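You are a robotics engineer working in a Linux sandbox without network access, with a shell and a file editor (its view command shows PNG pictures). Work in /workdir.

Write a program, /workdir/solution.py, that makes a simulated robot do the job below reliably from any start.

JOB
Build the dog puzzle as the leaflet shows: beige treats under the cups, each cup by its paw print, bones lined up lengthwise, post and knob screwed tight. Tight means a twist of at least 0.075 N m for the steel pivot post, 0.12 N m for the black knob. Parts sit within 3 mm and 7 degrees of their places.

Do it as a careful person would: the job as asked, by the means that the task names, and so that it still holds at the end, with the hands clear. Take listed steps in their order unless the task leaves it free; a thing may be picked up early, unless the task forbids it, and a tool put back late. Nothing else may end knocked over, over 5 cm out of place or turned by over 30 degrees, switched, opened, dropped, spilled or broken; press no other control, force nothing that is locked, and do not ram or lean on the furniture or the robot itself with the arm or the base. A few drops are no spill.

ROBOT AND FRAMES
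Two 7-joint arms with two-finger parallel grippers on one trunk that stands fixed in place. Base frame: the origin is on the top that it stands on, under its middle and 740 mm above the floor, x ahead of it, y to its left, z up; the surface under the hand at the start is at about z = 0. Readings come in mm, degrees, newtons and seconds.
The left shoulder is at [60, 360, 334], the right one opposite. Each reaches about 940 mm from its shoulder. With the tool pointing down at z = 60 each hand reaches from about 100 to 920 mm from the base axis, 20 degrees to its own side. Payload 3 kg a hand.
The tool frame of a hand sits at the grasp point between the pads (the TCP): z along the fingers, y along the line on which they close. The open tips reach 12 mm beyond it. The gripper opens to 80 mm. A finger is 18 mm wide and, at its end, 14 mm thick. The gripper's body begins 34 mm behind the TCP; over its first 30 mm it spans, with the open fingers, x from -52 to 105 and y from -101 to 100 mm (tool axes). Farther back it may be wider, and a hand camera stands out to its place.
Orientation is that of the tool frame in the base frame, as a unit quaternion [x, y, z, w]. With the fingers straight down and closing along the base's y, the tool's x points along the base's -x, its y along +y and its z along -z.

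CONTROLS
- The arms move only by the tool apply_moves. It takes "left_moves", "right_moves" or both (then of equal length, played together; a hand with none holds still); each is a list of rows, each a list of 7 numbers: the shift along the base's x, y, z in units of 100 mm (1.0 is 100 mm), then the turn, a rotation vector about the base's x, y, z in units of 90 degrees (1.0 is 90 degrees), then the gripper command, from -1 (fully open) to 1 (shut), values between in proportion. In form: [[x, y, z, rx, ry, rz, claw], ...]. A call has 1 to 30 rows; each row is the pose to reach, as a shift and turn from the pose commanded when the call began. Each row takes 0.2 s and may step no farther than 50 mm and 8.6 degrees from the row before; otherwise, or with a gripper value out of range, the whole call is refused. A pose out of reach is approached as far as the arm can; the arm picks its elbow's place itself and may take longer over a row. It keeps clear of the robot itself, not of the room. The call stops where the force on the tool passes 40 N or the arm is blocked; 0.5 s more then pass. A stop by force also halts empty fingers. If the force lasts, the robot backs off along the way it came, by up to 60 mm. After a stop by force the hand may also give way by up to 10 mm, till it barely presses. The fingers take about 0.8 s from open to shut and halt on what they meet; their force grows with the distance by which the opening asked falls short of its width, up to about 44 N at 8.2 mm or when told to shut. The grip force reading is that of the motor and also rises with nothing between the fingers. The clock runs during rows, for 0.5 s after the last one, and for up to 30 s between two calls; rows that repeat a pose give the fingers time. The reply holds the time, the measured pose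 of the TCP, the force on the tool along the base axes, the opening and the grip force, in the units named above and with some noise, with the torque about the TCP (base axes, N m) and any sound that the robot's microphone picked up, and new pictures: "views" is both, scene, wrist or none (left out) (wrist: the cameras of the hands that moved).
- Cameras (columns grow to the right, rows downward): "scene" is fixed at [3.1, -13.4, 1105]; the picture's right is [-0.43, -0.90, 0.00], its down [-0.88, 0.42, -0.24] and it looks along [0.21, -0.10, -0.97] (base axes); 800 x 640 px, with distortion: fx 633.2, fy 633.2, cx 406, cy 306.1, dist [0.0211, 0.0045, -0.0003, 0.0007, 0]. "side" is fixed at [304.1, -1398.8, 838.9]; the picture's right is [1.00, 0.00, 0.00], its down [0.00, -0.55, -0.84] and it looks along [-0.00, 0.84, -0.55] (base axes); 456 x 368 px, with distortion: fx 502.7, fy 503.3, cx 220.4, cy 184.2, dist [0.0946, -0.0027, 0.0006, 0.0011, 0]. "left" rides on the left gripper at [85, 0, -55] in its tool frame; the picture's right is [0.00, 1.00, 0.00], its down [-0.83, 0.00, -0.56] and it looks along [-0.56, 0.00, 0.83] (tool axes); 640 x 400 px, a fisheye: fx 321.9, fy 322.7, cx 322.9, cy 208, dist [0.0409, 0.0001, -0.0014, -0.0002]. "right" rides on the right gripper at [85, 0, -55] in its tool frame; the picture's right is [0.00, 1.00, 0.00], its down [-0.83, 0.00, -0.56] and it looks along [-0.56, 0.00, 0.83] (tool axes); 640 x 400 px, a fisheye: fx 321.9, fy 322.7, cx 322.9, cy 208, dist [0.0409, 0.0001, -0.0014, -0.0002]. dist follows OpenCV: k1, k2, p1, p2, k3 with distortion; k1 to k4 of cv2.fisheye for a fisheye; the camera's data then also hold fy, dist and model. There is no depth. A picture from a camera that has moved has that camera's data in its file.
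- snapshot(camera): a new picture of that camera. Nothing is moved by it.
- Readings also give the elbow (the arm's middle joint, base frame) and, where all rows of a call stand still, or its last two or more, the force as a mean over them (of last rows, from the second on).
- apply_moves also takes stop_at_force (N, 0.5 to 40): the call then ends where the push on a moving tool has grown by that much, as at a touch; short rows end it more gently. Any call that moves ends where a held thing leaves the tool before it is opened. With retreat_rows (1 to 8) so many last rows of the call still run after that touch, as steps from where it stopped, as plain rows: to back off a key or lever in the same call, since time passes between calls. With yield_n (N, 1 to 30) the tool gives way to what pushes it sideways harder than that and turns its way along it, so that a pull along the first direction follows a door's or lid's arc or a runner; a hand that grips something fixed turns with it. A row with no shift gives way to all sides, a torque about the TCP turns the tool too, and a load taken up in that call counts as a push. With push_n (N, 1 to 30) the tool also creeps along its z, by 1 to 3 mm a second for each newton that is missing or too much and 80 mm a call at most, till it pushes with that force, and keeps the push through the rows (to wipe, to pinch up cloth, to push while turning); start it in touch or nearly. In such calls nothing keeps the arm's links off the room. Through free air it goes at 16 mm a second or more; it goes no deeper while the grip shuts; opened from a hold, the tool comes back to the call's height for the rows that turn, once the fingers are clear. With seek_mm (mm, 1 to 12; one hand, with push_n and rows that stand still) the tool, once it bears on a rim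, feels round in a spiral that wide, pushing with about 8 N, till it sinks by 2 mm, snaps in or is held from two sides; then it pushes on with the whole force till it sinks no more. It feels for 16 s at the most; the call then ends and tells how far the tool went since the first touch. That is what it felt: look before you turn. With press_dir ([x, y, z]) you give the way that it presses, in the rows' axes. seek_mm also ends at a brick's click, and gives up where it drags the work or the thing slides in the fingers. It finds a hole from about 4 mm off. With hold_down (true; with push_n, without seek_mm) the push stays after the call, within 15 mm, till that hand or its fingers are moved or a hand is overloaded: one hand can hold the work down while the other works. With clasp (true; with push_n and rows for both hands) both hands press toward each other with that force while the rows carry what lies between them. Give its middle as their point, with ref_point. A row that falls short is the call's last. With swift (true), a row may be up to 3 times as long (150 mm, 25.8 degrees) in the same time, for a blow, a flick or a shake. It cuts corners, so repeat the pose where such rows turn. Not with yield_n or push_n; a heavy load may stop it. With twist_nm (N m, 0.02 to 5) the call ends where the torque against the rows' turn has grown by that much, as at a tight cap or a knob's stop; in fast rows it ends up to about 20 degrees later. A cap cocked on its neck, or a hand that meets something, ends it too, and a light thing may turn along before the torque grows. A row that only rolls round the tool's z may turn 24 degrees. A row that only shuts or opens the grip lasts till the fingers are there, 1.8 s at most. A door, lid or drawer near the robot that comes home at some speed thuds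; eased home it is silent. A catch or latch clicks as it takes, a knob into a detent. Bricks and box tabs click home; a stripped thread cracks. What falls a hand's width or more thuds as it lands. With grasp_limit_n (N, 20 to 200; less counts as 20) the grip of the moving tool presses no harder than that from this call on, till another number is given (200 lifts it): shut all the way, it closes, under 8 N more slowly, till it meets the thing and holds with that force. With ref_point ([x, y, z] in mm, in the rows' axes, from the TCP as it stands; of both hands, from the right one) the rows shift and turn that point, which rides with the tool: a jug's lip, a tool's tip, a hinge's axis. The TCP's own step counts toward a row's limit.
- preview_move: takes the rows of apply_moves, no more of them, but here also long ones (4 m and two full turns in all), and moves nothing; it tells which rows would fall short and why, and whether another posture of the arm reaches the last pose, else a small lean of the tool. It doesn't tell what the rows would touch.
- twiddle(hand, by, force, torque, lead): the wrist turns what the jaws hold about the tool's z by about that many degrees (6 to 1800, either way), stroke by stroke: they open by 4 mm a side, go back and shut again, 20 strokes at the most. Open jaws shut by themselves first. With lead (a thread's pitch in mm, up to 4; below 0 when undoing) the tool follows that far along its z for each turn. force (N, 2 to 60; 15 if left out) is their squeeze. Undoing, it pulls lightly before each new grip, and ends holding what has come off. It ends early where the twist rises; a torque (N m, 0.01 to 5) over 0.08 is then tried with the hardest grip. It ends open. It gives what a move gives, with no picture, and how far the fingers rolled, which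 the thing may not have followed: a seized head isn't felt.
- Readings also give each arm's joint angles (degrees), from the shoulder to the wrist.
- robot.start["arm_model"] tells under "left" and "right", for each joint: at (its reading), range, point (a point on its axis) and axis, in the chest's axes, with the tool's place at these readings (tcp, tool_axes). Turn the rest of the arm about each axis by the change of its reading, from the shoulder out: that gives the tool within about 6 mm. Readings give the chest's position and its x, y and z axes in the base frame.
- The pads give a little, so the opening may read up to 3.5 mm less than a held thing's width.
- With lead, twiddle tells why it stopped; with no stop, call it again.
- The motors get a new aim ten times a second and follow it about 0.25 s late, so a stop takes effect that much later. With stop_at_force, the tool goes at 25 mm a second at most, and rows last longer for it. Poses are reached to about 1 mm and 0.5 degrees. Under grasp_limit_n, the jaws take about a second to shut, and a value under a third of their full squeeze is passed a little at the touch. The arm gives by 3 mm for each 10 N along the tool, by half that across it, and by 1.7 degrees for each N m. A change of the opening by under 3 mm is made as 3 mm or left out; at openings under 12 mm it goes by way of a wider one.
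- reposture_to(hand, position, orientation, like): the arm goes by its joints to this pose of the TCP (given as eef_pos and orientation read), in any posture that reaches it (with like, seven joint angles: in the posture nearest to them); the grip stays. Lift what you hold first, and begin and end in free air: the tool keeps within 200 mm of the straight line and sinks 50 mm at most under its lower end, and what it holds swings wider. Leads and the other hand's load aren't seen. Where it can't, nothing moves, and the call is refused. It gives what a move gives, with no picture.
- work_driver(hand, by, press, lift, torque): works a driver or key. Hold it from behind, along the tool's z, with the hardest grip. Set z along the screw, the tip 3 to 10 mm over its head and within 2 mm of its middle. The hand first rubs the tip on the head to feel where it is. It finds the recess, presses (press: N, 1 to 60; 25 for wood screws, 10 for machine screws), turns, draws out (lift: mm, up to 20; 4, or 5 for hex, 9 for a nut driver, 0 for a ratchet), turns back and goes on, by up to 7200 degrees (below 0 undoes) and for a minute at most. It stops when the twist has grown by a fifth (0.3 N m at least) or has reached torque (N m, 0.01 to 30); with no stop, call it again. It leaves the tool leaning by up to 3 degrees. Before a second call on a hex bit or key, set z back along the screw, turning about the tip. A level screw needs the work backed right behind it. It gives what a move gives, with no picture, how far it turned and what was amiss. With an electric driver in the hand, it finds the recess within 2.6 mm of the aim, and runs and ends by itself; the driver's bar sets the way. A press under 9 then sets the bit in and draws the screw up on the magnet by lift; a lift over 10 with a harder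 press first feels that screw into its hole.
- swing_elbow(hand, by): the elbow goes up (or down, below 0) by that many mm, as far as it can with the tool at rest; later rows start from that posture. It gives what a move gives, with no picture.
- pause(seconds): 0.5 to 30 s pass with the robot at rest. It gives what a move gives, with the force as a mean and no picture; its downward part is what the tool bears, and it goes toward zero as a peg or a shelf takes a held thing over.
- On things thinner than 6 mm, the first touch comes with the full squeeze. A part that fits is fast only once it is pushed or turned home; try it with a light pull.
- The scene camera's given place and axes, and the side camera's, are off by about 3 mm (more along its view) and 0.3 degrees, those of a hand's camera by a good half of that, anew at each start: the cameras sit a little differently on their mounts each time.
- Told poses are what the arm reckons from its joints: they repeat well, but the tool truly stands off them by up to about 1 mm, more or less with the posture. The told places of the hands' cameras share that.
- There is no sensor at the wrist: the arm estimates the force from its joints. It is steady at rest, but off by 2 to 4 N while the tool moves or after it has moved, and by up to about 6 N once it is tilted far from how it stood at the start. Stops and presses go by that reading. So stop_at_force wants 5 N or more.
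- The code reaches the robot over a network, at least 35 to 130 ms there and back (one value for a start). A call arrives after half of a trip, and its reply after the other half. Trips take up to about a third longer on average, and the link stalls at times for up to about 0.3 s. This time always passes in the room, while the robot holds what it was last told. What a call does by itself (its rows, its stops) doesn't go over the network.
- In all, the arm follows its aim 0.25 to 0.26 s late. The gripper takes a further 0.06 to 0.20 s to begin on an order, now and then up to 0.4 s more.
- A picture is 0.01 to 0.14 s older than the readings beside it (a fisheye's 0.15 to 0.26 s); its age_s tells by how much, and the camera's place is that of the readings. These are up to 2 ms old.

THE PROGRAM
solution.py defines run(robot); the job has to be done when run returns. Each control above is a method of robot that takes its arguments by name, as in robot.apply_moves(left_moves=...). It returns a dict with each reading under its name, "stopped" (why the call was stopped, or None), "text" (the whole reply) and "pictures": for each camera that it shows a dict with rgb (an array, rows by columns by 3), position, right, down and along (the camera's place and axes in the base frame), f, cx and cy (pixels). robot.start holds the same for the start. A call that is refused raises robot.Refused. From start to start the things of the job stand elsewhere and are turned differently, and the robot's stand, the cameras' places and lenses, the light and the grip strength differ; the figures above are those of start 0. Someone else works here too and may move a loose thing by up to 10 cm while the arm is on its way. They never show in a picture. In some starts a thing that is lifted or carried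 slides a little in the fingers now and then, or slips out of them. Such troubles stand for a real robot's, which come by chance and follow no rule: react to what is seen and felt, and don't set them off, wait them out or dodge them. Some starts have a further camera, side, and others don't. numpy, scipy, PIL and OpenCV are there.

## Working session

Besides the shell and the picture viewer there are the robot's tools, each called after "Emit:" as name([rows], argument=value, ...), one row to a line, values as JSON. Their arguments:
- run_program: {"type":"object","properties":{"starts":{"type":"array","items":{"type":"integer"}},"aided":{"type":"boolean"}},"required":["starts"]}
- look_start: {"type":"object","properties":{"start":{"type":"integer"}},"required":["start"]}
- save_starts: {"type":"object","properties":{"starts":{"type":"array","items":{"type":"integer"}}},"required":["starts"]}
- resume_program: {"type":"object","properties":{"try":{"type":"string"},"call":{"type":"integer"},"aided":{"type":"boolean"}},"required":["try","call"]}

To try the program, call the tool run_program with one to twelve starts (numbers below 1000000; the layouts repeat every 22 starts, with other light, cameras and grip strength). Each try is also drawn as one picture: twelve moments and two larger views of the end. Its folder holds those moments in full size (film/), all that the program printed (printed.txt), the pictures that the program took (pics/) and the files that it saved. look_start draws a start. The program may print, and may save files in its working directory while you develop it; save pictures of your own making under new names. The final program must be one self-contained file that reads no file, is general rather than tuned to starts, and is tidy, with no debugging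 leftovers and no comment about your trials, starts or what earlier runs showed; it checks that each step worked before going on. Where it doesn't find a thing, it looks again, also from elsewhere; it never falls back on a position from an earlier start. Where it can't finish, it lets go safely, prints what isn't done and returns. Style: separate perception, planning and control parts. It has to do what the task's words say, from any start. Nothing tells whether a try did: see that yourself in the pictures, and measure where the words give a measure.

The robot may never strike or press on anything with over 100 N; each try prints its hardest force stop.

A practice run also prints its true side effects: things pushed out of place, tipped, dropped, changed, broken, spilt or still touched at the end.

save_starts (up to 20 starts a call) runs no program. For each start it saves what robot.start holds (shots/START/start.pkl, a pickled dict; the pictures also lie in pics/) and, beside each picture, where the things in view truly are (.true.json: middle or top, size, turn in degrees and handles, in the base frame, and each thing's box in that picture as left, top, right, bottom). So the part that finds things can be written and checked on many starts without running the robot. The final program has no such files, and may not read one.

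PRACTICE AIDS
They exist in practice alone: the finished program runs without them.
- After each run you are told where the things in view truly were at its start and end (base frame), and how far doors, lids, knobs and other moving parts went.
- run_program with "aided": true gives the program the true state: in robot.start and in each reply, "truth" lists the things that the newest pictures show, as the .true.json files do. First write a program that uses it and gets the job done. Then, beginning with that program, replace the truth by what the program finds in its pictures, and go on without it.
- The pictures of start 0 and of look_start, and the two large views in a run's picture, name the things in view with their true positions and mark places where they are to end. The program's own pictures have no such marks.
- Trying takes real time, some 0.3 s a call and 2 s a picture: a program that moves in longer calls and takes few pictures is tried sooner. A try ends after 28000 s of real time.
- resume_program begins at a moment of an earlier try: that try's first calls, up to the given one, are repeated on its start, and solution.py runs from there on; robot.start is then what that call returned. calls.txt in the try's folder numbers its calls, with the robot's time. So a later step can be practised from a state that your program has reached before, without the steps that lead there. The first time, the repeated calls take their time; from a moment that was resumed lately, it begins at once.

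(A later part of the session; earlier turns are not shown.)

View /workdir/runs/059_start1023/film.png

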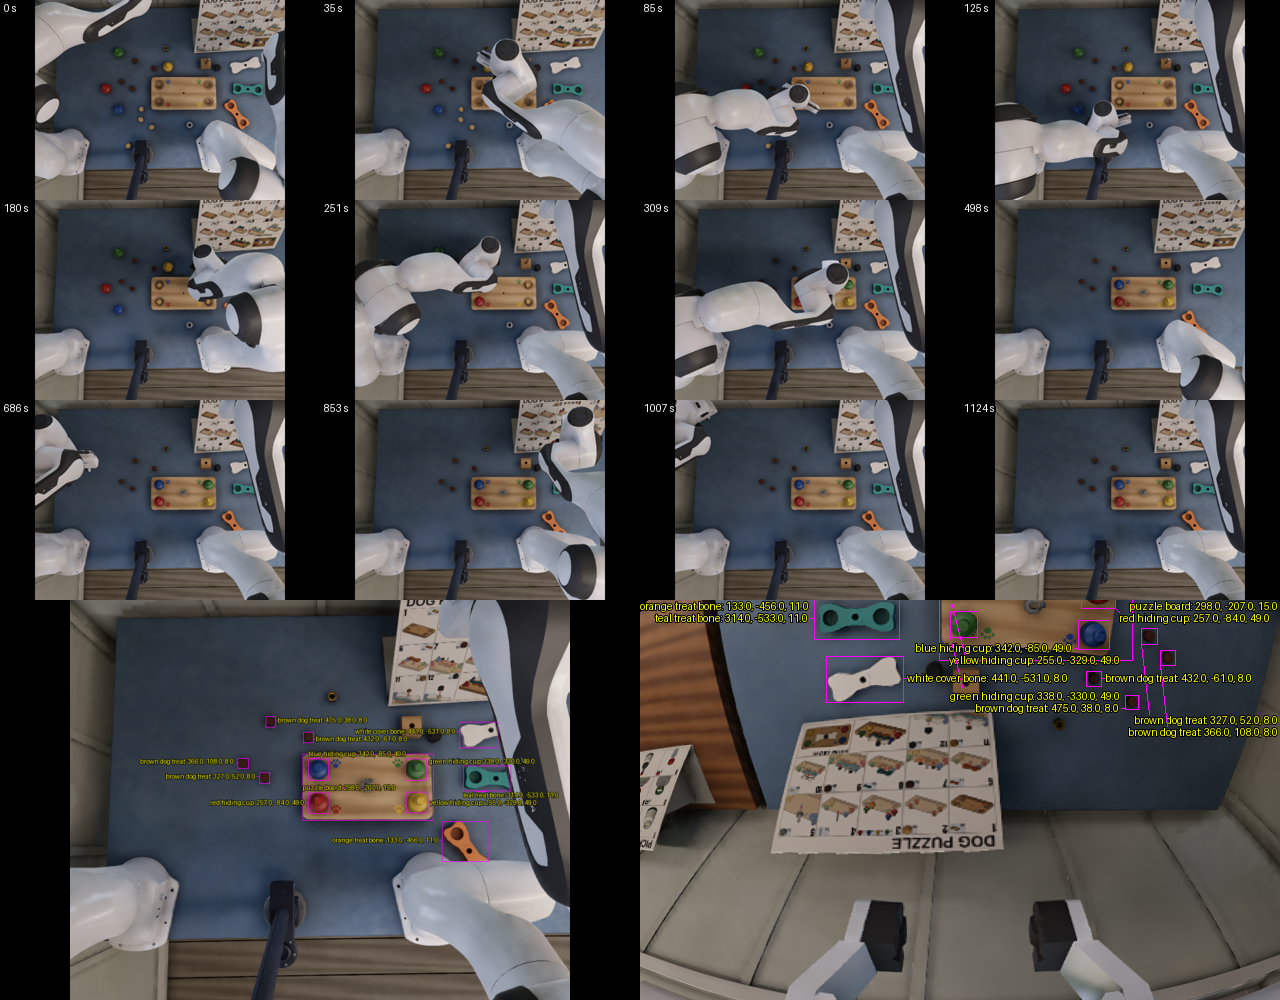

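```bash
cd /workdir && cat src/d_plan.py
```

```text
PITCHES = (0, -8, 8, -16, 16, -24, 24, -31, 29, -38, -45)
FULL_OPENING = 80.0
HOVER = 75.0            # of the hand over its work, when it looks
CLUTTER = 40.0          # a travelling hand keeps clear of this height everywhere, for loose parts may have been moved
PAST_TABLE = np.array([(0, -40), (15, 80)])     # how far the arms may go past the table's edges, where the walls are
AWKWARD = 100.0         # the cost of a posture with the wrist turned over, which is the last resort
PARKED = {"left": tool_pose((400, 330, 600)), "right": tool_pose((400, -330, 600))}


class Obstacles:
    """What a hand and its arm must keep clear of while the other arm is parked."""

    def __init__(self, world, arms, ignoring=()):
        parts = [part for part in world.parts() if not any(
            part.kind is other.kind and apart(part.pose, other.pose) < 15 for other in ignoring)]
        self.shoulders = shoulders = [arm.kinematics.shoulder for arm in arms]
        things = np.vstack([world.leaflet, *(part.skin for part in parts)])
        self.points = np.vstack([robot_stand(shoulders), things])
        tall, (middles, radii) = things[things[:, 2] > 70][::7], stand_balls(shoulders)
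        self.fixed = np.vstack([tall, middles]), np.r_[np.full(len(tall), 10), radii]
        self.parked = {arm: other.kinematics.balls(other.parked_posture) for arm, other in zip(arms, arms[::-1])}
        self.walls = world.table + PAST_TABLE

    def from_walls(self, points):
        return np.minimum(points[..., :2] - self.walls[0], self.walls[1] - points[..., :2]).min(-1)

    def room(self, tools, opening, load=None, station=None, floor=0.0):
        """The least gap round the hand, and round a load (a part, placed in tool axes), at each of these poses.

        At a station, what lies lower than the finger tips doesn't count against the fingers,
        and what stands on its axis (the post, under a part that goes over it) not at all.
        """
        boxes, points = hand_boxes(opening), self.points
        if station is not None:
            points = points[length(points[:, :2] - origin(station.pose)[:2]) > 8]
        spread = np.vstack([corners(box) * (1, side, 1) for box in boxes[0 if station is None else 2:] for side in (1, -1)])
        if load is not None:
            spread = np.vstack([spread, load.skin])
        gaps = []
        for tool in tools:
            near = points[abs(points - carry(tool, (0, 0, -60))).max(1) < 170]
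            gap = box_gaps(carry(inverse(tool), near), boxes)
            if station is not None:
                gap[near[:, 2] < tool[2, 3] - tip_drop(pitch_of(tool)) - 0.5, :2] = np.inf
            if load is not None:
                gap = np.c_[gap, box_gaps(carry(inverse(tool @ load.pose), near), load.kind.shape.box[None])]
            outer = carry(tool, spread)
            gaps.append(min(gap.min(initial=60), outer[:, 2].min() - floor, self.from_walls(outer).min()))
        return np.array(gaps)

    def arm_room(self, arm, postures):
        """For each posture, the least gap between the arm and the other arm or the room."""
        middles, radii = arm.kinematics.balls(postures)
        lower = Kinematics.LOWER_ARM
        gaps = [(np.minimum(self.from_walls(middles), middles[..., 2] - 45) - radii)[:, lower].min(1)]
        for link, (others, other_radii) in ((lower, self.fixed), (slice(None), self.parked[arm])):
            distances = length(middles[:, link, None] - np.expand_dims(others, -3))
            gaps.append((distances - radii[link, None] - other_radii).min((1, 2)))
        return np.min(gaps, 0)


def shortage(value, wanted, least):
    """A cost that grows from 0 at the wanted value to 10 at the least one, and forbids what is below."""
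    return np.where(value < least, np.inf, 10 * np.clip((wanted - value) / (wanted - least), 0, 1) ** 2)


@dataclass(frozen=True)
class Grip:
    """How the hand takes a part.  The closing fingers bring it to their middle and square it up."""
    width: float            # between the pads
    pitch: float
    offset: float = 0.0     # of the TCP from the part's middle, along the pads
    side: float = 0.0       # and across them
    skew: float = 0.0
    tip: float = 0.0        # the change of pitch on the way, which stands a toppled part up

    @property
    def closed(self):
        return Grip(self.width, self.pitch + self.tip, 0 if self.tip else self.offset)

    @property
    def cost(self):
        return min(abs(self.offset), 6) + abs(self.side) / 2 + abs(wrapped(self.skew, 180)) / 2 + bool(self.tip) * abs(90 - abs(self.tip))


def toppled_grips(kind):
    """The grips that stand a toppled part up, and those that shift it as it lies, by its flanks or by its ends."""
    shape, width = kind.shape, kind.grip_width
    turns = [*itertools.product((29, 16, 0), (-45, -50, -55, -65)), *itertools.product((-45, -31), (26, 38))]
    grips = [Grip(width, start, shape.handle, skew=180 * (end > start), tip=end - start)
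             for start, end in turns if body_drop(end) < shape.held_at + 3]
    for pitch, side, way in itertools.product((0, -16, 16, -31, 29, -45), (0, -4, 4), (0, 1)):
        grips.append(Grip(width, pitch, shape.handle, side, 180 * way))
        grips += [Grip(shape.solid.height, pitch, 0, side, 180 * way - 90)] * (shape.tilt == 90)
    return grips


def list_grips(kind, rough=False):
    """The grips for a kind of part.  Rough ones will do where it is only shifted on the table."""
    width = kind.grip_width
    if kind.standing:
        return toppled_grips(kind) if rough else []
    grips = [Grip(width, pitch) for pitch in PITCHES]
    if kind.shape.period and rough:
        grips += [Grip(LOBE_WIDTH, pitch, offset) for pitch in (*PITCHES, -52, -59) for offset in (-LOBE, LOBE)]
        grips += [Grip(width, pitch, skew=skew) for pitch in PITCHES for skew in (-22, 22)]
    elif not kind.shape.period and kind is not POST:
        side = (FULL_OPENING - 2 * kind.shape.radius) / 2 - 3.5
        grips += [Grip(width, pitch, offset, way * side) for pitch in (13, 20, 25, 29) for offset, way in ((-6, 0), (-9, -1), (-9, 1))]
    return grips


def centred(kind, hold):
    """Where a part ends up between the pads once they have closed on it and squared it up."""
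    axis, across = unit(hold[:3, 2] * (1, 0, 1)), (0, 1, 0)
    middle = carry(hold, (kind.tip_height + 12) * UP) * (1, 0, 1)
    pose = frame(middle - (kind.tip_height + 12) * axis)
    pose[:3, :3] = np.stack([np.cross(across, axis), across, axis], 1)
    return pose @ upright((0, 0, 0), 90 * np.round(yaw_of(inverse(pose) @ hold) / 90))


@dataclass
class Stance:
    """A pose of the tool at its work, and the arm's posture over it."""
    cost: float
    tool: np.ndarray
    posture: np.ndarray


@dataclass
class Station:
    """Where a part is to be taken or set down, told by the part's pose there."""
    kind: Kind
    pose: np.ndarray
    gap: float = 7.0        # between the part and each open finger

    def opening(self, grip):
        return FULL_OPENING if abs(grip.side) > 5 or grip.skew % 90 else grip.width + 2 * self.gap

    def tools(self, grip):
        """The poses in which the tool can hold the part here."""
        yaws = np.arange(0, 360, self.kind.shape.period or (5 if grip.offset else 15))
        aside = np.exp(1j * np.radians(yaws)) * complex(grip.offset, grip.side)
        height = max(self.kind.tip_height + tip_drop(grip.pitch), body_drop(grip.pitch) + 6)
        places = lifted(np.c_[aside.real, aside.imag], height)
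        return self.pose @ tool_poses(places, yaws + grip.skew, grip.pitch)

    def stances(self, arm, grip, obstacles):
        """The stances that the arm can take here with this grip, the cheapest first."""
        tools, kinematics = self.tools(grip), arm.kinematics
        load = carry(inverse(tools[0]) @ self.pose, self.kind.shape.skin)
        if box_gaps(load, hand_boxes(self.opening(grip))[0 if grip.skew else 2:]).min() < 3:
            return []
        cramps = 2 * shortage(obstacles.room(tools, self.opening(grip), station=self), 15, 2.5)
        tools, cramps = tools[cramps < np.inf], cramps[cramps < np.inf]
        if not len(tools):
            return []
        near_base = min(length(origin(self.pose)[:2] - shoulder[:2]) for shoulder in obstacles.shoulders) < 330
        branches = BRANCHES if near_base else BRANCHES[:1]
        goals = np.tile(tools, (len(branches), 1, 1))
        low = kinematics.solve(goals, np.repeat(branches, len(tools), 0))
        high = kinematics.follow(low, raised(goals, HOVER))
        costs = np.tile(cramps, len(branches)) + abs(low[:, 2]) / 14 + (abs(high[:, 4]) > 110) * AWKWARD + shortage(np.minimum(
            kinematics.leeway(low, goals), kinematics.leeway(high, raised(goals, HOVER))), 15, 3)
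        open_ = costs < np.inf
        if open_.any():
            costs[open_] += shortage(np.minimum(*(obstacles.arm_room(arm, part[open_]) for part in (low, high))), 25, 2)
        best = costs.reshape(len(branches), -1).argmin(0) * len(tools) + np.arange(len(tools))
        return sorted((Stance(costs[k], goals[k], high[k]) for k in best if costs[k] < np.inf), key=lambda stance: stance.cost)


@dataclass
class Transfer:
    """A way for one arm to bring a part from one station to another."""
    cost: float
    arm: "Arm"
    grip: Grip
    pick: Stance
    place: Stance


def list_transfers(arms, source, target, obstacles, grips):
    """Yields the transfers between two stations that reach and obstacles allow, the cheapest first."""
    lean_cost = 0.8 if source.kind in (POST, KNOB) else 0.25
    choices = [(lean_cost * abs(grip.pitch) + grip.cost + 2 * arm.parked, arm, grip)
               for arm in arms for grip in grips]
    waiting = []
    for base, arm, grip in sorted(choices, key=lambda choice: choice[0]):
        while waiting and waiting[0].cost <= base:
            yield waiting.pop(0)
        picks = source.stances(arm, grip, obstacles)
        places = target.stances(arm, grip.closed, obstacles) if picks else []
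        for pick in picks if places else []:
            ends = [Transfer(base + pick.cost + place.cost + travel_cost(arm.joints, pick.posture, place.posture),
                             arm, grip, pick, place) for place in places]
            waiting += sorted(ends, key=lambda transfer: transfer.cost)[::3 if len(ends) > 4 else 1][:3]
        waiting.sort(key=lambda transfer: transfer.cost)
    yield from waiting


def travel_cost(*postures):
    return abs(np.diff(postures, axis=0)).max(1).sum() / 80


def screwing_cost(posture):
    """Screwing wants the last joint in the middle of its range, and the elbow neither folded up nor swung aside."""
    return abs(posture[6] + 45) / 12 + max(posture[3] - 155, 0) * 1.5 + abs(posture[2]) / 10


def retreats(arm, posture, shoulders):
    """Postures on the way from this one up and into the open: (the distance gone, the postures passed)."""
    kinematics = arm.kinematics
    tool = kinematics.chain(posture[None])[0][0]
    from_base = min(((origin(tool) - shoulder) * (1, 1, 0) for shoulder in shoulders), key=length)
    to_middle = np.array([380, np.clip(tool[1, 3], -150, 150), tool[2, 3]]) - origin(tool)
    way_out = unit(from_base if length(from_base) < 280 else to_middle)
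    yield 0, []
    for rise, pull in ((50, 0), (40, 70), (110, 0), (100, 130), (60, 200), (200, 100)):
        goal = shifted(tool, rise * UP + pull * way_out)[None]
        via = kinematics.follow(posture[None], goal, 12)
        if kinematics.leeway(via, goal)[0] > 1:
            yield rise + pull, [via[0]]
    for back, unfold in ((5, 12), (12, 25), (0, 35), (25, 15)):
        via = posture - (0, back, 0, unfold, 0, 0, 0)
        if via[3] > 40:
            yield 30 + length(origin(kinematics.chain(via[None])[0][0]) - origin(tool)), [via]


def plan_route(arm, start, goal, obstacles, opening, load=None, detour=0):
    """Postures to pass, each along a straight line in the joints, from one posture to another.  None if no way is clear.

    With a detour, the way leaves and nears its ends from at least that far off.
    """
    def gaps(postures):
        tools = arm.kinematics.chain(postures)[0]
        return np.c_[obstacles.room(tools, opening, load, floor=CLUTTER), obstacles.arm_room(arm, postures)]

    def clear(one, other):
        key = one.tobytes(), other.tobytes()
        if key not in known:
            postures = np.linspace(one, other, 3 + int(length((other - one) * (1, 1, 1, 1, 0.5, 0.5, 0.25)) / 2.5))
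            nearness = np.stack([np.exp(-abs(postures - end).max(1, keepdims=True) / 40) for end in (start, goal)])
            wanted = np.maximum(usual - (nearness * lacks[:, None]).max(0), np.minimum(at_ends.min(0), 4) - 2)
            known[key] = all((gaps(postures[k::4]) > wanted[k::4]).all() for k in range(3, -1, -1) if k < len(postures))
        return known[key]

    known, usual, at_ends = {}, np.array([25, 8]), gaps(np.array([start, goal]))
    lacks = np.maximum(usual + 3 - at_ends, 0) * 1.3
    detours = itertools.product(*([way for way in retreats(arm, end, obstacles.shoulders) if way[0] >= detour] for end in (start, goal)))
    for (_, outward), (_, inward) in sorted(detours, key=lambda pair: pair[0][0] + pair[1][0]):
        route = [start, *outward, *inward, goal]
        if all(clear(one, other) for one, other in zip(route, route[1:])):
            return route[1:]
    return None


def gentle_legs(kinematics, start, end):
    """A straight move of the joints, cut into legs on which the tool neither strays nor sags much."""
    places = origin(kinematics.chain(np.linspace(start, end, 9))[0])
    stray = length(places - np.linspace(places[0], places[-1], 9)).max()
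    if stray < 110 and min(places[0, 2], places[-1, 2]) - places[:, 2].min() < 25:
        return [end]
    middle = (start + end) / 2
    return gentle_legs(kinematics, start, middle) + gentle_legs(kinematics, middle, end)


@dataclass
class Errand:
    """The next thing to do: take this part to this station."""
    part: Part
    transfer: Transfer
    station: Station
    staging: bool = False       # whether it is only set down there, to be taken anew
    quarry: Part = None         # a treat at that station, to be slid out from there under the cup that is taken
    path: list = None           # the cup's poses for that


def scoops(place, outward):
    """Ways for a cup to get over a treat beside an arm's base: the cup's poses, and the side to which it can slide on.

    Where the rim has no room behind the treat, the cup comes in askew and its low side draws the treat off the base.
    """
    yield [upright(place + out * outward + z * UP) for out, z in ((12, 24), (6.5, 20), (6.5, 2.5))], outward
    for along in (np.cross(UP, outward), np.cross(outward, UP)):
        yield [frame(place + out * outward + ahead * along + z * UP, 20 * np.cross(along, UP))
               for out, ahead, z in ((22, -14, 30), (14, -14, 24), (14, -14, 14), (14, 14, 13), (14, 14, 10))], along


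class Planner:
    """Chooses which part is taken next, by which arm, and how."""

    def __init__(self, world, arms):
        self.world, self.arms = world, arms
        self.failed = []        # the arms and tool poses that have been tried in vain

    def obstacles(self, *ignoring):
        return Obstacles(self.world, self.arms, ignoring)

    def from_bases(self, pose):
        """The level offset of a pose from the nearer arm's base."""
        return min(((origin(pose) - arm.kinematics.shoulder) * (1, 1, 0) for arm in self.arms), key=length)

    def way_out(self, part):
        """The level shift that frees a part from under the overhang of an arm's base, so that it can be lifted."""
        offsets = [self.from_bases(frame(point)) for point in carry(part.pose, lifted(part.kind.shape.outline, 0))]
        nearest = min(offsets, key=length)
        return unit(nearest) * max(0, OVERHANG - length(nearest))

    @staticmethod
    def among(tried, arm, tool):
        return any(owner is arm and max(map(length, motion(other, tool))) < 9 for owner, other in tried)

    def workable(self, source, target, grips, budget, ignoring=(), patience=30, suits=bool):
        """The best transfer within a budget that suits, has clear ways and hasn't failed before, or None."""
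        with_part, without_part, tried = self.obstacles(), self.obstacles(source, *ignoring), list(self.failed)
        for transfer in list_transfers(self.arms, source, target, without_part, grips):
            arm, pick, place = transfer.arm, transfer.pick, transfer.place
            if transfer.cost > budget:
                break
            if self.among(tried, arm, pick.tool) or self.among(tried, arm, place.tool) or not suits(transfer):
                continue
            load = Part(source.kind, centred(source.kind, inverse(pick.tool) @ source.pose))
            if not plan_route(arm, arm.joints, pick.posture, with_part, max(arm.width, source.opening(transfer.grip))):
                tried.append((arm, pick.tool))
            elif plan_route(arm, pick.posture, place.posture, without_part, transfer.grip.width, load):
                return transfer
            patience -= 1
            if not patience:
                break
        return None

    def errand(self, parts, target):
        """The way to get one of these parts to the target or, failing that, to where it is easier to take."""
        parts = sorted(parts, key=lambda part: (-min(230, length(self.from_bases(part.pose))), apart(part.pose, target.pose)))
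        for budget, way, part in itertools.product((AWKWARD, np.inf), (self.direct, self.raked, self.staged), parts):
            errand = way(part, target, budget)
            if errand:
                return errand
        raise Unreachable(f"no arm can take the {target.kind.name} where it lies")

    def direct(self, part, target, budget):
        transfer = self.workable(Station(part.kind, part.pose), target, list_grips(part.kind), budget)
        return transfer and Errand(part, transfer, target)

    def handy(self, kind, pose, target, obstacles):
        """Whether a part that lay here could well be brought to the target."""
        transfers = list_transfers(self.arms, Station(kind, pose), target, obstacles, list_grips(kind)[:len(PITCHES)])
        return any(transfer.cost < 40 for transfer in itertools.islice(transfers, 1))

    def staged(self, part, target, budget):
        """Set the part down on the way, for another grip or the other arm."""
        source, obstacles = Station(part.kind, part.pose), self.obstacles(part)
        grips = [grip for grip in list_grips(part.kind, True)
                 if any(stance.cost < budget for arm in self.arms for stance in source.stances(arm, grip, obstacles))]
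        righting = [grip for grip in grips if grip.tip]
        for kind, usable in ((target.kind, righting), (part.kind, [grip for grip in grips if not grip.tip])):
            for station in self.free_stations(Part(kind, part.pose), obstacles)[:60:3] if usable and kind is not POST else []:
                if self.handy(target.kind, station.pose, target, obstacles):
                    transfer = self.workable(source, station, usable, budget, patience=5)
                    if transfer:
                        return Errand(part, transfer, station, staging=True)
        return None

    def free_stations(self, part, obstacles):
        """Free places on the table where one arm can set a part down for either arm to take up, the handiest first."""
        shape, board = part.kind.shape, self.world.board.pose
        spots = lattice(np.arange(170, 520, 25), board[1, 3] + np.arange(-550, 451, 25))
        low = obstacles.points[obstacles.points[:, 2] < 110, :2]
        stations = []
        for spot, yaw in itertools.product(spots, (0, 45, 90, 135) if shape.period else (0,)):
            pose = upright((*spot, 0), yaw)
            outline = carry(pose, lifted(np.vstack([shape.outline[::6], (0, 0)]), 0))[:, :2]
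            gap = length(low[abs(low - spot).max(1) < shape.radius + 45, None] - outline).min(initial=45)
            if gap > 22:
                strain = sum(((length(spot - arm.kinematics.shoulder[:2]) - 520) / 120) ** 2 for arm in self.arms)
                stations.append((strain + (45 - gap) / 5 + apart(pose, part.pose) / 300, Station(part.kind, pose, 5.0)))
        return [station for _, station in sorted(stations, key=lambda pair: pair[0])]

    def raked(self, part, target, budget):
        """Slide a treat out of a nook under a cup, which the hand can hold from higher up and farther off."""
        cups = [cup for kind in CUPS for cup in self.world.best(kind) if cup.kind is kind and part.kind.shape is TREAT]
        cups.sort(key=lambda cup: -min(300, length(self.from_bases(cup.pose))))
        grips = [Grip(CUPS[0].grip_width, pitch, offset) for pitch in (0, 16, 24, 30, 36) for offset in (0, -7)]
        obstacles = self.obstacles(part)

        def clear_path(transfer):
            kinematics, place = transfer.arm.kinematics, transfer.place
            for path in paths:
                tools = np.array(stepped(path[0], [*path, raised(path[-1], HOVER)], 12, 90)) @ inverse(path[0]) @ place.tool
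                postures = kinematics.follow(np.tile(place.posture, (len(tools), 1)), tools)
                if kinematics.leeway(postures, tools).min() > 4 and obstacles.room(tools, transfer.grip.width).min() > 2.5:
                    return path
            return None

        for way, side in scoops(origin(part.pose), unit(self.from_bases(part.pose))) if cups else []:
            paths = self.slides(way, side, obstacles)
            for cup in cups if paths else []:
                station = Station(cup.kind, way[0], 0.0)
                transfer = self.workable(Station(cup.kind, cup.pose), station, grips, budget, [part], 10, clear_path)
                if transfer:
                    return Errand(cup, transfer, station, quarry=part, path=clear_path(transfer))
        return None

    def slides(self, way, side, obstacles):
        """The paths on which a cup can slide on from the end of a way into the open, the best first."""
        low, found = obstacles.points[obstacles.points[:, 2] < 25, :2], []
        for slide in np.vstack([lifted(circle(reach, 18), 0) for reach in (30, 45, 60, 90, 130)]):
            path = [*way, shifted(way[-1], slide)]
            gaps = length(low[:, None] - origin(np.array(stepped(way[0], path, 8, 90)))[:, :2]).min(0) - CUP.radius
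            before, after = (length(self.from_bases(pose)) for pose in path[-2:])
            if gaps.min() > 2 and unit(slide) @ side > -0.2 and after - before > 0.4 * length(slide):
                found.append((max(200 - after, 0) + max(25 - gaps[-1], 0) + length(slide) / 5, path))
        return [path for _, path in sorted(found, key=lambda pair: pair[0])]

    def stance(self, arms, station, grip, load=None, extra=lambda stance: 0):
        """The best arm and stance at a station that there is a way to."""
        obstacles = self.obstacles(station)
        choices = [(stance.cost + extra(stance) + 2 * arm.parked + travel_cost(arm.joints, stance.posture), arm, stance)
                   for arm in arms for stance in station.stances(arm, grip, obstacles) if not self.among(self.failed, arm, stance.tool)]
        for _, arm, stance in sorted(choices, key=lambda choice: choice[0])[:12]:
            if plan_route(arm, arm.joints, stance.posture, obstacles, arm.width, load):
                return arm, stance
        raise Setback(f"no hand can get to the place of the {station.kind.name}")

    def lookouts(self, spot, height):
        """Yields arms and stances for looking down at a spot on the table from this height, the handiest first."""
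        found, obstacles = [], self.obstacles()
        for arm, (aside, pitch) in itertools.product(self.arms, ((0, -15), (110, 0))):
            yaws = np.arange(0, 360, 30.0)
            tools = tool_poses(lifted(spot + circle(aside, len(yaws)), height), yaws, pitch)
            postures = arm.kinematics.solve(tools)
            costs = (shortage(arm.kinematics.leeway(postures, tools), 20, 8) + shortage(obstacles.arm_room(arm, postures), 40, 12)
                     + shortage(obstacles.room(tools, FULL_OPENING), 50, 25) + aside / 30 + 4 * arm.parked)
            found += [(arm, Stance(cost + travel_cost(arm.joints, posture), tool, posture))
                      for cost, tool, posture in zip(costs, tools, postures) if cost < np.inf]
        for arm, stance in sorted(found, key=lambda pair: pair[1].cost)[:5]:
            if plan_route(arm, arm.joints, stance.posture, obstacles, arm.width):
                yield arm, stance
```

```bash
cd /workdir && cp -r src tmp/src_v12 && cat src/a_parts.py
```

```text
"""Build the dog puzzle of the leaflet with a two-armed robot.

The file has five parts: geometry and the catalogue of parts, perception,
planning, control, and the job itself.  Lengths are in mm, angles in degrees,
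and a pose is a 4 x 4 matrix in the robot's base frame.
"""
import contextlib
import copy
import itertools
import re
from dataclasses import dataclass, replace

import cv2
import numpy as np
from scipy.spatial.transform import Rotation

# =============================================================================
# Geometry and the catalogue of parts
# =============================================================================

UP = np.array([0.0, 0.0, 1.0])


def frame(place=(0, 0, 0), turn=(0, 0, 0)):
    """The pose with this origin and this rotation vector."""
    pose = np.eye(4)
    pose[:3, :3] = Rotation.from_rotvec(np.asarray(turn, float), degrees=True).as_matrix()
    pose[:3, 3] = place
    return pose


def upright(place, yaw=0.0):
    return frame(place, (0, 0, yaw))


def shifted(pose, by):
    """The pose moved along the base's axes."""
    return frame(by) @ pose


def carry(pose, points):
    """Points given in the axes of a pose, in the axes that the pose is given in."""
    return np.asarray(points, float) @ pose[:3, :3].T + pose[:3, 3]


def raised(pose, by):
    return shifted(pose, by * UP)


def inverse(pose):
    return np.linalg.inv(pose)


def origin(pose):
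    return pose[..., :3, 3]


def yaw_of(pose):
    return np.degrees(np.arctan2(pose[1, 0], pose[0, 0]))


def tilt_of(pose):
    return np.degrees(np.arccos(np.clip(pose[2, 2], -1, 1)))


def motion(pose, other):
    """The shift and the rotation vector, in the base's axes, that lead from one pose to the other."""
    return origin(other) - origin(pose), Rotation.from_matrix(other[:3, :3] @ pose[:3, :3].T).as_rotvec(degrees=True)


def between(pose, other, share):
    shift, turn = motion(pose, other)
    return frame(origin(pose) + share * shift, share * turn) @ frame(-origin(pose)) @ pose


def stepped(start, poses, step, turn):
    """The way from the start through the poses, in steps of at most this many mm and degrees."""
    way = []
    for pose in poses:
        shift, twist = motion(start, pose)
        count = int(np.ceil(max(length(shift) / step, length(twist) / turn, 0.1)))
        way += [between(start, pose, (k + 1) / count) for k in range(count)]
        start = pose
    return way


def wrapped(angle, period=360.0):
    return (angle + period / 2) % period - period / 2


def length(vectors):
    return np.linalg.norm(vectors, axis=-1)


def unit(vectors):
    return vectors / (length(vectors)[..., None] + 1e-12)


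def apart(pose, other):
    """The level distance between two poses."""
    return length(origin(pose)[..., :2] - origin(other)[..., :2])


def lattice(*axes):
    """All combinations of the values on these axes, one to a row."""
    return np.stack(np.meshgrid(*axes, indexing="ij"), -1).reshape(-1, len(axes)).astype(float)


def oval(middle, half_x, half_y, count):
    angle = np.linspace(0, 2 * np.pi, count, endpoint=False)
    return np.add(middle, np.stack([half_x * np.cos(angle), half_y * np.sin(angle)], 1))


def circle(radius, count=32, middle=(0, 0)):
    return oval(middle, radius, radius, count)


def evened(loop, spacing):
    """A closed outline, evenly sampled."""
    loop = np.vstack([loop, loop[:1]])
    run = np.r_[0, np.cumsum(length(np.diff(loop, axis=0)))]
    at = np.linspace(0, run[-1], int(run[-1] / spacing), endpoint=False)
    return np.stack([np.interp(at, run, loop[:, 0]), np.interp(at, run, loop[:, 1])], 1)


def mirrored(quarter):
    """The closed outline of which this is the quarter from +x round to +y."""
    half = np.vstack([quarter, np.multiply(quarter, (-1, 1))[::-1]])
    return np.vstack([half, -half])


def lifted(loop, z):
    return np.c_[loop, np.full(len(loop), float(z))]


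def traced(loop, z):
    """The points of a level loop, with its direction at each of them."""
    return np.c_[lifted(loop, z), lifted(unit(np.roll(loop, -1, 0) - np.roll(loop, 1, 0)), 0)]


def placed_lines(pose, lines):
    return np.c_[carry(pose, lines[:, :3]), lines[:, 3:] @ pose[:3, :3].T]


class Shape:
    """A solid that stands on its origin.  It knows its outline from above and its visible edges."""

    def __init__(self, outline, height, holes, period):
        self.outline, self.height, self.period = outline, height, period
        self.radius = length(outline).max()
        self.box = np.array([(*outline.min(0), 0), (*outline.max(0), height)])
        step = max(3.0, self.radius / 9)
        axis = np.arange(-np.ceil(self.radius / step), np.ceil(self.radius / step) + 1) * step
        cells = lattice(axis, axis)
        depth = self.depth(cells)
        for middle, radius in holes:
            depth = np.minimum(depth, length(cells - middle) - radius)
        outward = traced(outline, 0)[:, [4, 3]] * (1, -1)
        self.face = cells[depth > 1]
        self.halo = np.vstack([outline + gap * outward for gap in (4, 7)])[::1 + len(outline) // 50]

    def depth(self, points):
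        """How far inside the outline these points lie; below 0 outside."""
        loop = self.outline.astype(np.float32)
        return np.array([cv2.pointPolygonTest(loop, (float(x), float(y)), True) for x, y in points[:, :2]])


class Turned(Shape):
    """A solid of revolution: (radius, z) from its foot up, the bore in its top and the socket in its foot."""

    def __init__(self, profile, bore=0.0, socket=0.0):
        self.profile = np.array(profile, float)
        radii, heights = self.profile.T
        super().__init__(circle(radii.max()), heights[-1], [((0, 0), bore)] if bore else [], 0)
        self.bore, self.socket, self.level = bore, socket, heights[radii == radii.max()].mean()
        self.rims = np.vstack([traced(circle(r, 40), z) for r, z in self.profile]
                              + [traced(circle(r, 24), z) for r, z in ((bore, self.height), (socket, 0)) if r])
        levels = np.union1d(heights, np.arange(0, self.height, 8.0))
        self.skin = np.vstack([lifted(circle(self.radius_at(z), 16), z) for z in levels])
        self.rings = np.array([lifted(circle(r, 24), z) for r, z in self.profile])

    def radius_at(self, z):
        return np.interp(z, self.profile[:, 1], self.profile[:, 0], left=0, right=0)

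    def edges(self, eye):
        """Points and directions of the rims and flanks that show from this place."""
        lines = [self.rims]
        bearing, distance = np.arctan2(eye[1], eye[0]), length(eye[:2]) + 1e-6
        for (r0, z0), (r1, z1) in zip(self.profile[:-1], self.profile[1:]):
            graze = (r0 + (r1 - r0) / (z1 - z0) * (eye[2] - z0)) / distance
            if abs(graze) < 1:
                count = max(2, int((z1 - z0) / 3))
                share = (np.arange(count)[:, None] + 0.5) / count
                for angle in (bearing - np.arccos(graze), bearing + np.arccos(graze)):
                    low, high = (np.array([r * np.cos(angle), r * np.sin(angle), z]) for r, z in ((r0, z0), (r1, z1)))
                    lines.append(np.c_[low + share * (high - low), np.tile(unit(high - low), (count, 1))])
        lines = np.vstack(lines)
        sight = lines[:, None, :3] + unit(eye - lines[:, :3])[:, None] * np.arange(0.5, 50, 0.8)[:, None]
        return lines[~(length(sight[..., :2]) < self.radius_at(sight[..., 2]) - 0.15).any(1)]


class Toppled(Shape):
    """A solid of revolution that has tipped over toward -x, and how far up its axis the fingers take it."""

    def __init__(self, solid, tilt, held_at):
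        tipped = frame(turn=(0, -tilt, 0))
        low, high = (extreme(carry(tipped, solid.skin), 0) for extreme in (np.min, np.max))
        self.solid, self.tilt, self.held_at = solid, tilt, held_at
        self.inner = shifted(tipped, (-(low[0] + high[0]) / 2, 0, -low[2]))
        self.skin, self.rings = carry(self.inner, solid.skin), carry(self.inner, solid.rings)
        self.level, self.handle, self.bore = (high[2] - low[2]) / 2, carry(self.inner, held_at * UP)[0], solid.socket
        outline = evened(cv2.convexHull(np.float32(self.skin[:, :2]))[:, 0], 3.0)
        super().__init__(outline, high[2] - low[2], [], 360 if tilt < 180 else 0)

    def edges(self, eye):
        return placed_lines(self.inner, self.solid.edges(carry(inverse(self.inner), eye)))


class Slab(Shape):
    """A flat part: a quarter of its outline, its thickness, and the holes and prints on its top."""

    def __init__(self, quarter, height, holes=(), prints=(), period=180):
        super().__init__(evened(mirrored(quarter), max(3.0, np.max(quarter) / 24)), height, holes, period)
        self.level = height
        self.foot = traced(self.outline, 0)
        self.rings = np.array([lifted(self.outline, z) for z in (0, height)])
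        loops = [self.outline, *(circle(radius, 32, middle) for middle, radius in holes), *prints]
        self.top = np.vstack([traced(loop, height) for loop in loops])
        cells = lattice(*(np.arange(-size // 10, size // 10 + 1) * 10 for size in self.outline.max(0)))
        self.skin = np.vstack([lifted(self.outline[::2], z) for z in (0, height / 2)]
                              + [lifted(self.outline, height), lifted(cells[self.depth(cells) > 3], height)])

    def edges(self, eye):
        outward = self.foot[:, [4, 3]] * (1, -1)
        facing = (unit(eye - self.foot[:, :3])[:, :2] * outward).sum(1) > 0.2
        return np.vstack([self.top, self.foot[facing][::3]])


@dataclass(frozen=True)
class Tint:
    """The ranges of a surface's hue, saturation and brightness; the last is counted from the table's."""
    hue: tuple                  # None for a shade of grey
    saturation: tuple
    light: tuple = (-3, 3)
    pale: bool = False          # whether sunlight bleaches it to white


@dataclass(frozen=True, eq=False)
class Kind:
    """A sort of part: its looks, how many there are, and how it is held."""
    name: str
    shape: Shape
    tint: Tint
    count: int = 1
    grip_width: float = 0.0     # between the pads
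    tip_height: float = 0.0     # of the finger tips over the part's foot
    grip_force: float = 200.0
    standing: "Kind" = None     # what a toppled part is when it has been stood up

    def toppled(self, tilt, held_at):
        return replace(self, shape=Toppled(self.shape, tilt, held_at), tip_height=2.0, standing=self)


BOARD_TOP = 30.0
WELLS = lattice((-122, 122), (-42, 42))
PAWS = lattice((-78, 78), (-58, 58))
PAW_PAD = np.array([0, -5.2])
PAW_TOES = ((-10.2, 2.2), (-3.8, 7.5), (3.8, 7.5), (10.2, 2.2))
PAW_PRINTS = ([oval(paw + PAW_PAD, 6.9, 5.7, 16) for paw in PAWS]
              + [oval(paw + toe, 2.6, 3.6, 8) for paw in PAWS for toe in PAW_TOES])
POCKETS = np.array([(-51.0, 0.0), (51.0, 0.0)])

BOARD_QUARTER = [(162, 0), *(circle(14, 24, (148, 68))[:7]), (0, 82)]
BOARD_HOLES = [((0, 0), 4.0), *((well, 25.5) for well in WELLS)]
BONE_QUARTER = [(72.5, 0), (75, 12), (75.5, 19), (74, 23), (70, 26), (62, 28.5), (52, 29), (20, 17), (0, 17)]
BONE_BORE = ((0, 0), 6.5)
LOBE, LOBE_WIDTH = 57.0, 55.0       # where a bone is widest

BARE_BOARD = Slab(BOARD_QUARTER, BOARD_TOP, BOARD_HOLES)
PRINTED_BOARD = Slab(BOARD_QUARTER, BOARD_TOP, BOARD_HOLES, PAW_PRINTS)
TREAT = Turned([(10.9, 0), (12.4, 1.7), (12.4, 12.3), (10.2, 14.5)])
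CUP = Turned([(25, 0), (25, 15.8), (22, 24.2), (11, 31.7), (11, 48), (8, 51.3)])
TREAT_BONE = Slab(BONE_QUARTER, 20, [BONE_BORE, *((pocket, 16.0) for pocket in POCKETS)])

WOOD = Tint((57, 77), (0.15, 0.8), (-0.7, 3), True)
BOARD = Kind("board", BARE_BOARD, WOOD)
BLOCK = Kind("post's block", Slab([(25, 0), (25, 25), (0, 25)], 34.5, period=90), WOOD)
POST = Kind("post", Turned([(4, 0), (4, 11.9), (6, 13.6), (6, 98.2), (4, 99.8), (4, 108.3)]), WOOD, 1, 12, 67)
BEIGE = Kind("beige treat", TREAT, Tint((62, 83), (0.25, 0.9), (-0.45, 3), True), 4, 25, 4, 20)
BROWN = Kind("brown treat", TREAT, Tint((34, 57), (0.25, 0.75), (-1.9, 0.4)), 4, 25, 4, 20)
CUPS = (Kind("red cup", CUP, Tint((23, 41), (0.64, 2.5)), 1, 22, 33),
        Kind("yellow cup", CUP, Tint((73, 90), (0.64, 2.5)), 1, 22, 33),
        Kind("green cup", CUP, Tint((120, 160), (0.28, 1.5)), 1, 22, 33),
        Kind("blue cup", CUP, Tint((232, 256), (0.52, 2.0)), 1, 22, 33))
SPACER = Kind("spacer", Turned([(16, 0), (16, 14)], 6.3, 6.3), Tint(None, (-1, 0.18), (-0.6, 3), True), 1, 32, 3)
COLLAR = Kind("collar", Turned([(12, 0), (12, 14)], 6.3, 6.3), Tint((62, 92), (0.33, 1.6), (-2.2, 2)), 1, 24, 3)
KNOB = Kind("knob", Turned([(16.6, 0), (16.6, 21.3), (11.7, 29)], 0, 4.5), Tint(None, (-1, 0.2), (-2.5, 0.1)), 1, 33, 4)
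ORANGE = Kind("orange bone", TREAT_BONE, Tint((50, 78), (0.5, 1.6), (-0.7, 3), True), 1, 34, 5)
TEAL = Kind("teal bone", TREAT_BONE, Tint((195, 220), (0.2, 1.5), (-0.7, 3)), 1, 34, 8)
WHITE = Kind("white bone", Slab(BONE_QUARTER, 14, [BONE_BORE]), Tint(None, (-1, 0.25), (0.3, 3), True), 1, 34, 3)
LOOSE_KINDS = (ORANGE, TEAL, WHITE, BLOCK, *CUPS, BEIGE, BROWN, SPACER, COLLAR, KNOB)
TOPPLED = {**{cup: [cup.toppled(115, 41)] for cup in CUPS},
           **{kind: [kind.toppled(90, 7)] for kind in (BEIGE, BROWN, SPACER, COLLAR)},
           KNOB: [KNOB.toppled(tilt, 12) for tilt in (90, 127, 180)]}

POST_IN_BLOCK = 6.2     # the height of its lower end
POST_TOP = 126.5        # when it is screwed in
THREAD_PITCH = 1.25


@dataclass(eq=False)
class Part:
    """One part, where it was last seen, and how convincingly."""
    kind: Kind
    pose: np.ndarray
    score: float = 1.0

    @property
    def skin(self):
        return carry(self.pose, self.kind.shape.skin)
```

```bash
cd /workdir && cat src/c_kin.py
```

```text
# =============================================================================
# Planning
# =============================================================================


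def tool_poses(places, yaws, pitches):
    """Tool poses, in bulk.  At pitch 0 the fingers point down; above 0 the hand leans to its camera's side."""
    places = np.atleast_2d(places)
    angles = np.stack(np.broadcast_arrays(yaws, 180 - np.asarray(pitches), places[:, 0])[:2], 1)
    poses = np.tile(np.eye(4), (len(angles), 1, 1))
    poses[:, :3, :3] = Rotation.from_euler("ZY", angles, degrees=True).as_matrix()
    poses[:, :3, 3] = places
    return poses


def tool_pose(place, yaw=0.0, pitch=0.0):
    return tool_poses(place, yaw, pitch)[0]


def heading(tools):
    return np.degrees(np.arctan2(-tools[..., 0, 1], tools[..., 1, 1]))


def pitch_of(tool):
    return np.degrees(np.arctan2(-tool[2, 0], -tool[2, 2]))


def tip_drop(pitch):
    """How far the finger tips reach below the TCP."""
    return 12 * np.cos(np.radians(pitch)) + 9 * abs(np.sin(np.radians(pitch)))


def body_drop(pitch):
    """How far the box on the hand's back, or its camera, reaches below the TCP."""
    return max(x * np.sin(np.radians(pitch)) + z * np.cos(np.radians(pitch)) for x, z in ((-52, -49), (105, -43)))


def hand_boxes(opening):
    """The hand as boxes in tool axes, each (low, high); y counts to both sides.  The first two are the fingers."""
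    half = opening / 2
    return np.array([[(-10, half, -10), (10, half + 14, 12)],
                     [(-11, half, -38), (11, half + 27, -10)],
                     [(-23, -70, -105), (23, 70, -37)],         # the body
                     [(-19, -102, -105), (19, 102, -37)],
                     [(-52, -21, -110), (-20, 21, -49)],        # the box on its back
                     [(65, -22, -90), (105, 22, -43)],          # the camera
                     [(20, -12, -110), (70, 12, -80)],          # its bracket
                     [(-48, -48, -200), (48, 48, -105)]], float)


def corners(box):
    return lattice(*box.T)


def box_gaps(points, boxes):
    """How far points in tool axes lie outside each of these boxes of the hand; below 0 inside."""
    boxes, points = boxes.astype(np.float32), points.astype(np.float32)
    points[:, 1] = abs(points[:, 1])
    beyond = abs(points[:, None] - boxes.mean(1)) - (boxes[:, 1] - boxes[:, 0]) / 2
    return length(np.maximum(beyond, 0)) + np.minimum(beyond.max(-1), 0)


def stand_balls(shoulders):
    """The camera pole, which leans back, and the arms' bases as balls: their middles and radii."""
    pole = [(-0.2 * max(z - 60, 0), 0, z, 52 if z < 50 else 26) for z in range(10, 900, 30)]
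    bracket = [(x, 0, 90, 24) for x in (-45, 20, 45)]
    bases = [(x, y, z, 72 if z < 150 else 60) for x, y, _ in shoulders for z in range(30, 280, 40)]
    balls = np.array(pole + bracket + bases, float)
    return balls[:, :3], balls[:, 3]


OVERHANG = 102.0        # the radius of an arm's base above its foot
BASE_PLATE = np.array([(x, side * y, z) for side in (1, -1) for x, y, z in (
    (45, 60, 15), (10, 99, 0), (10, 99, 15), (-130, 82, 0), (-130, 82, 15), (-155, 45, 0), (-130, 45, 110), (0, 50, 140))])
POLE_BRACKET = lattice(np.linspace(-70, 71, 9), np.linspace(-26, 26, 4), (75, 90, 105))


def robot_stand(shoulders):
    """Points round the robot's fixed parts, with the margin that the robot itself keeps from its arms' bases."""
    solids = [lifted(circle(52), z) for z in (0, 22, 45)]
    solids += [lifted(circle(28, 16, (-0.2 * (z - 60), 0)), z) for z in range(60, 500, 20)]
    solids.append(POLE_BRACKET)
    for x, y, _ in shoulders:
        solids += [lifted(circle(np.interp(z, (25, 40, 145, 170), (94, OVERHANG, OVERHANG, 80)), 72, (x, y)), z) for z in range(0, 280, 10)]
        solids.append(lattice(np.arange(-154, -20, 14.5), (-104, 104), (0, 20, 40, 60)) + (x, y, 0))
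    return np.vstack(solids)


ELBOW_UP = (0, 10, 0, 120, 0, 50, 0)
CRAMPED = np.array([(0, 31, 35, 120, -17, 50, 0), (0, 52, 70, 120, -35, 50, 0),         # the elbow swung aside
                    (0, 75, 67, 162, -90, 110, 0),                                      # and folded
                    (0, 25, 20, 158, 140, -10, 0), (0, 25, -20, 158, 140, -10, 0)])     # the wrist turned over
BRANCHES = np.vstack([ELBOW_UP, CRAMPED, CRAMPED * (1, 1, -1, 1, -1, 1, 1)])


class Kinematics:
    """One arm's joints, from the robot's own model.  All methods take many postures at once."""

    UPPER_ARM, LOWER_ARM = slice(0, 8), slice(8, 22)     # among the balls

    def __init__(self, start, side):
        model = start["arm_model"][side]
        chest = frame(start["chest position"])
        chest[:3, :3] = np.array(start["chest axes"]).T
        self.at = np.array(model["at"], float)
        self.low, self.high = np.array(model["range"], float).T
        self.points = carry(chest, model["point"])
        self.axes = unit(np.array(model["axis"]) @ chest[:3, :3].T)
        self.tool = frame(start[side + "_eef_pos"], Rotation.from_quat(start[side + "_orientation"]).as_rotvec(degrees=True))
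        self.shoulder = self.points[0]
        self.cross = np.cross(np.eye(3)[None], self.axes[:, None])

    def chain(self, joints):
        """The tool's poses, and the points and axes of the joints."""
        angles = np.radians(joints - self.at)[..., None, None]
        turns = np.eye(3) + np.sin(angles) * self.cross + (1 - np.cos(angles)) * (self.cross @ self.cross)
        turn, shift = np.tile(np.eye(3), (len(joints), 1, 1)), np.zeros((len(joints), 3))
        points, axes = np.zeros((2, len(joints), 7, 3))
        for k in range(7):
            points[:, k], axes[:, k] = turn @ self.points[k] + shift, turn @ self.axes[k]
            turn = turn @ turns[:, k]
            shift = points[:, k] - turn @ self.points[k]
        links = np.tile(np.eye(4), (len(joints), 1, 1))
        links[:, :3, :3], links[:, :3, 3] = turn, shift
        return links @ self.tool, points, axes

    def errors(self, joints, goals):
        """What the tool lacks of its goals (in m and rad), and how the joints act on that."""
        tools, points, axes = self.chain(joints)
        turn = Rotation.from_matrix(goals[:, :3, :3] @ tools[:, :3, :3].transpose(0, 2, 1)).as_rotvec()
        slopes = np.concatenate([np.cross(axes, origin(tools)[:, None] - points) / 1000, axes], 2)
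        return np.c_[(origin(goals) - origin(tools)) / 1000, turn], slopes.transpose(0, 2, 1)

    def solve(self, goals, like=ELBOW_UP):
        """The postures that reach these poses with the elbow and the wrist lying as in the given ones."""
        def bearing(points):
            return np.degrees(np.arctan2(*(points - self.shoulder)[:, 1::-1].T))

        joints = np.zeros((len(goals), 7)) + like
        wrists = origin(goals) - 200 * goals[:, :3, 2]
        joints[:, 0] = wrapped(bearing(wrists) - bearing(self.chain(joints)[1][:, 6])) * self.axes[0, 2]
        tools, _, axes = self.chain(joints)
        joints[:, 6] += wrapped(heading(goals) - heading(tools)) * np.sign(axes[:, 6, 2])
        joints = self.follow(joints, goals, 16, held=[2])
        middle = (self.low[6] + self.high[6]) / 2
        joints[:, 6] = middle + wrapped(joints[:, 6] - middle)
        return joints

    def follow(self, joints, goals, rounds=8, held=()):
        """The postures that reach the goals from these with the least motion, as the robot's rows do."""
        for _ in range(rounds):
            error, slopes = self.errors(joints, goals)
            slopes[:, :, held] = 0
            back = slopes.transpose(0, 2, 1)
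            step = np.degrees(back @ np.linalg.solve(slopes @ back + 1e-5 * np.eye(6), error[..., None]))[..., 0]
            joints = joints + step / np.maximum(abs(step).max(1, keepdims=True) / 25, 1)
        return joints

    def leeway(self, joints, goals):
        """Degrees to the nearest joint limit or singular posture; -inf where the posture misses its goal."""
        low = np.maximum(self.low, [-180, -180, -180, 34, -180, -180, -360])      # the elbow is straight at 27
        high = self.high - abs(joints[..., 2:3]) / 12 * np.eye(7)[3]              # swung aside, it folds less far
        room = np.minimum(np.minimum(joints - low, high - joints).min(-1), length(joints[..., [1, 5]]) / 1.5)
        return np.where(length(self.errors(joints, goals)[0]) < 2e-3, room, -np.inf)

    def balls(self, joints):
        """The middles of balls that enclose the arm and its hand, for each posture, and the balls' radii."""
        tools, points, axes = self.chain(np.atleast_2d(joints))
        shoulder, upper, elbow, wrist, flange = (points[:, k] for k in (0, 2, 3, 4, 6))
        across, along, tcp = tools[:, :3, 1], tools[:, :3, 2], origin(tools)
        bulge = -np.sign(self.shoulder[1]) * axes[:, 5]
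        forearm = wrist - 380 * axes[:, 4] * np.sign(((wrist - elbow) * axes[:, 4]).sum(1, keepdims=True))
        links = [(shoulder - 75 * axes[:, 1], shoulder + 75 * axes[:, 1], 3, 59),
                 (shoulder + (upper - shoulder) / 4, upper, 5, 62),
                 (elbow - 56 * axes[:, 3], elbow + 56 * axes[:, 3], 3, 60),
                 (forearm, wrist, 6, 62),
                 (0.6 * wrist + 0.4 * forearm + 60 * bulge, wrist + 80 * bulge, 3, 50),
                 (flange - 140 * along, flange - 20 * along, 3, 56),
                 (tcp - 70 * along - 68 * across, tcp - 70 * along + 68 * across, 4, 40),
                 (tcp - 64 * along + 85 * tools[:, :3, 0], tcp - 20 * along, 2, 36)]
        middles = np.concatenate([np.linspace(a, b, count, axis=1) for a, b, count, _ in links], 1)
        return middles, np.concatenate([[radius] * count for _, _, count, radius in links])
```

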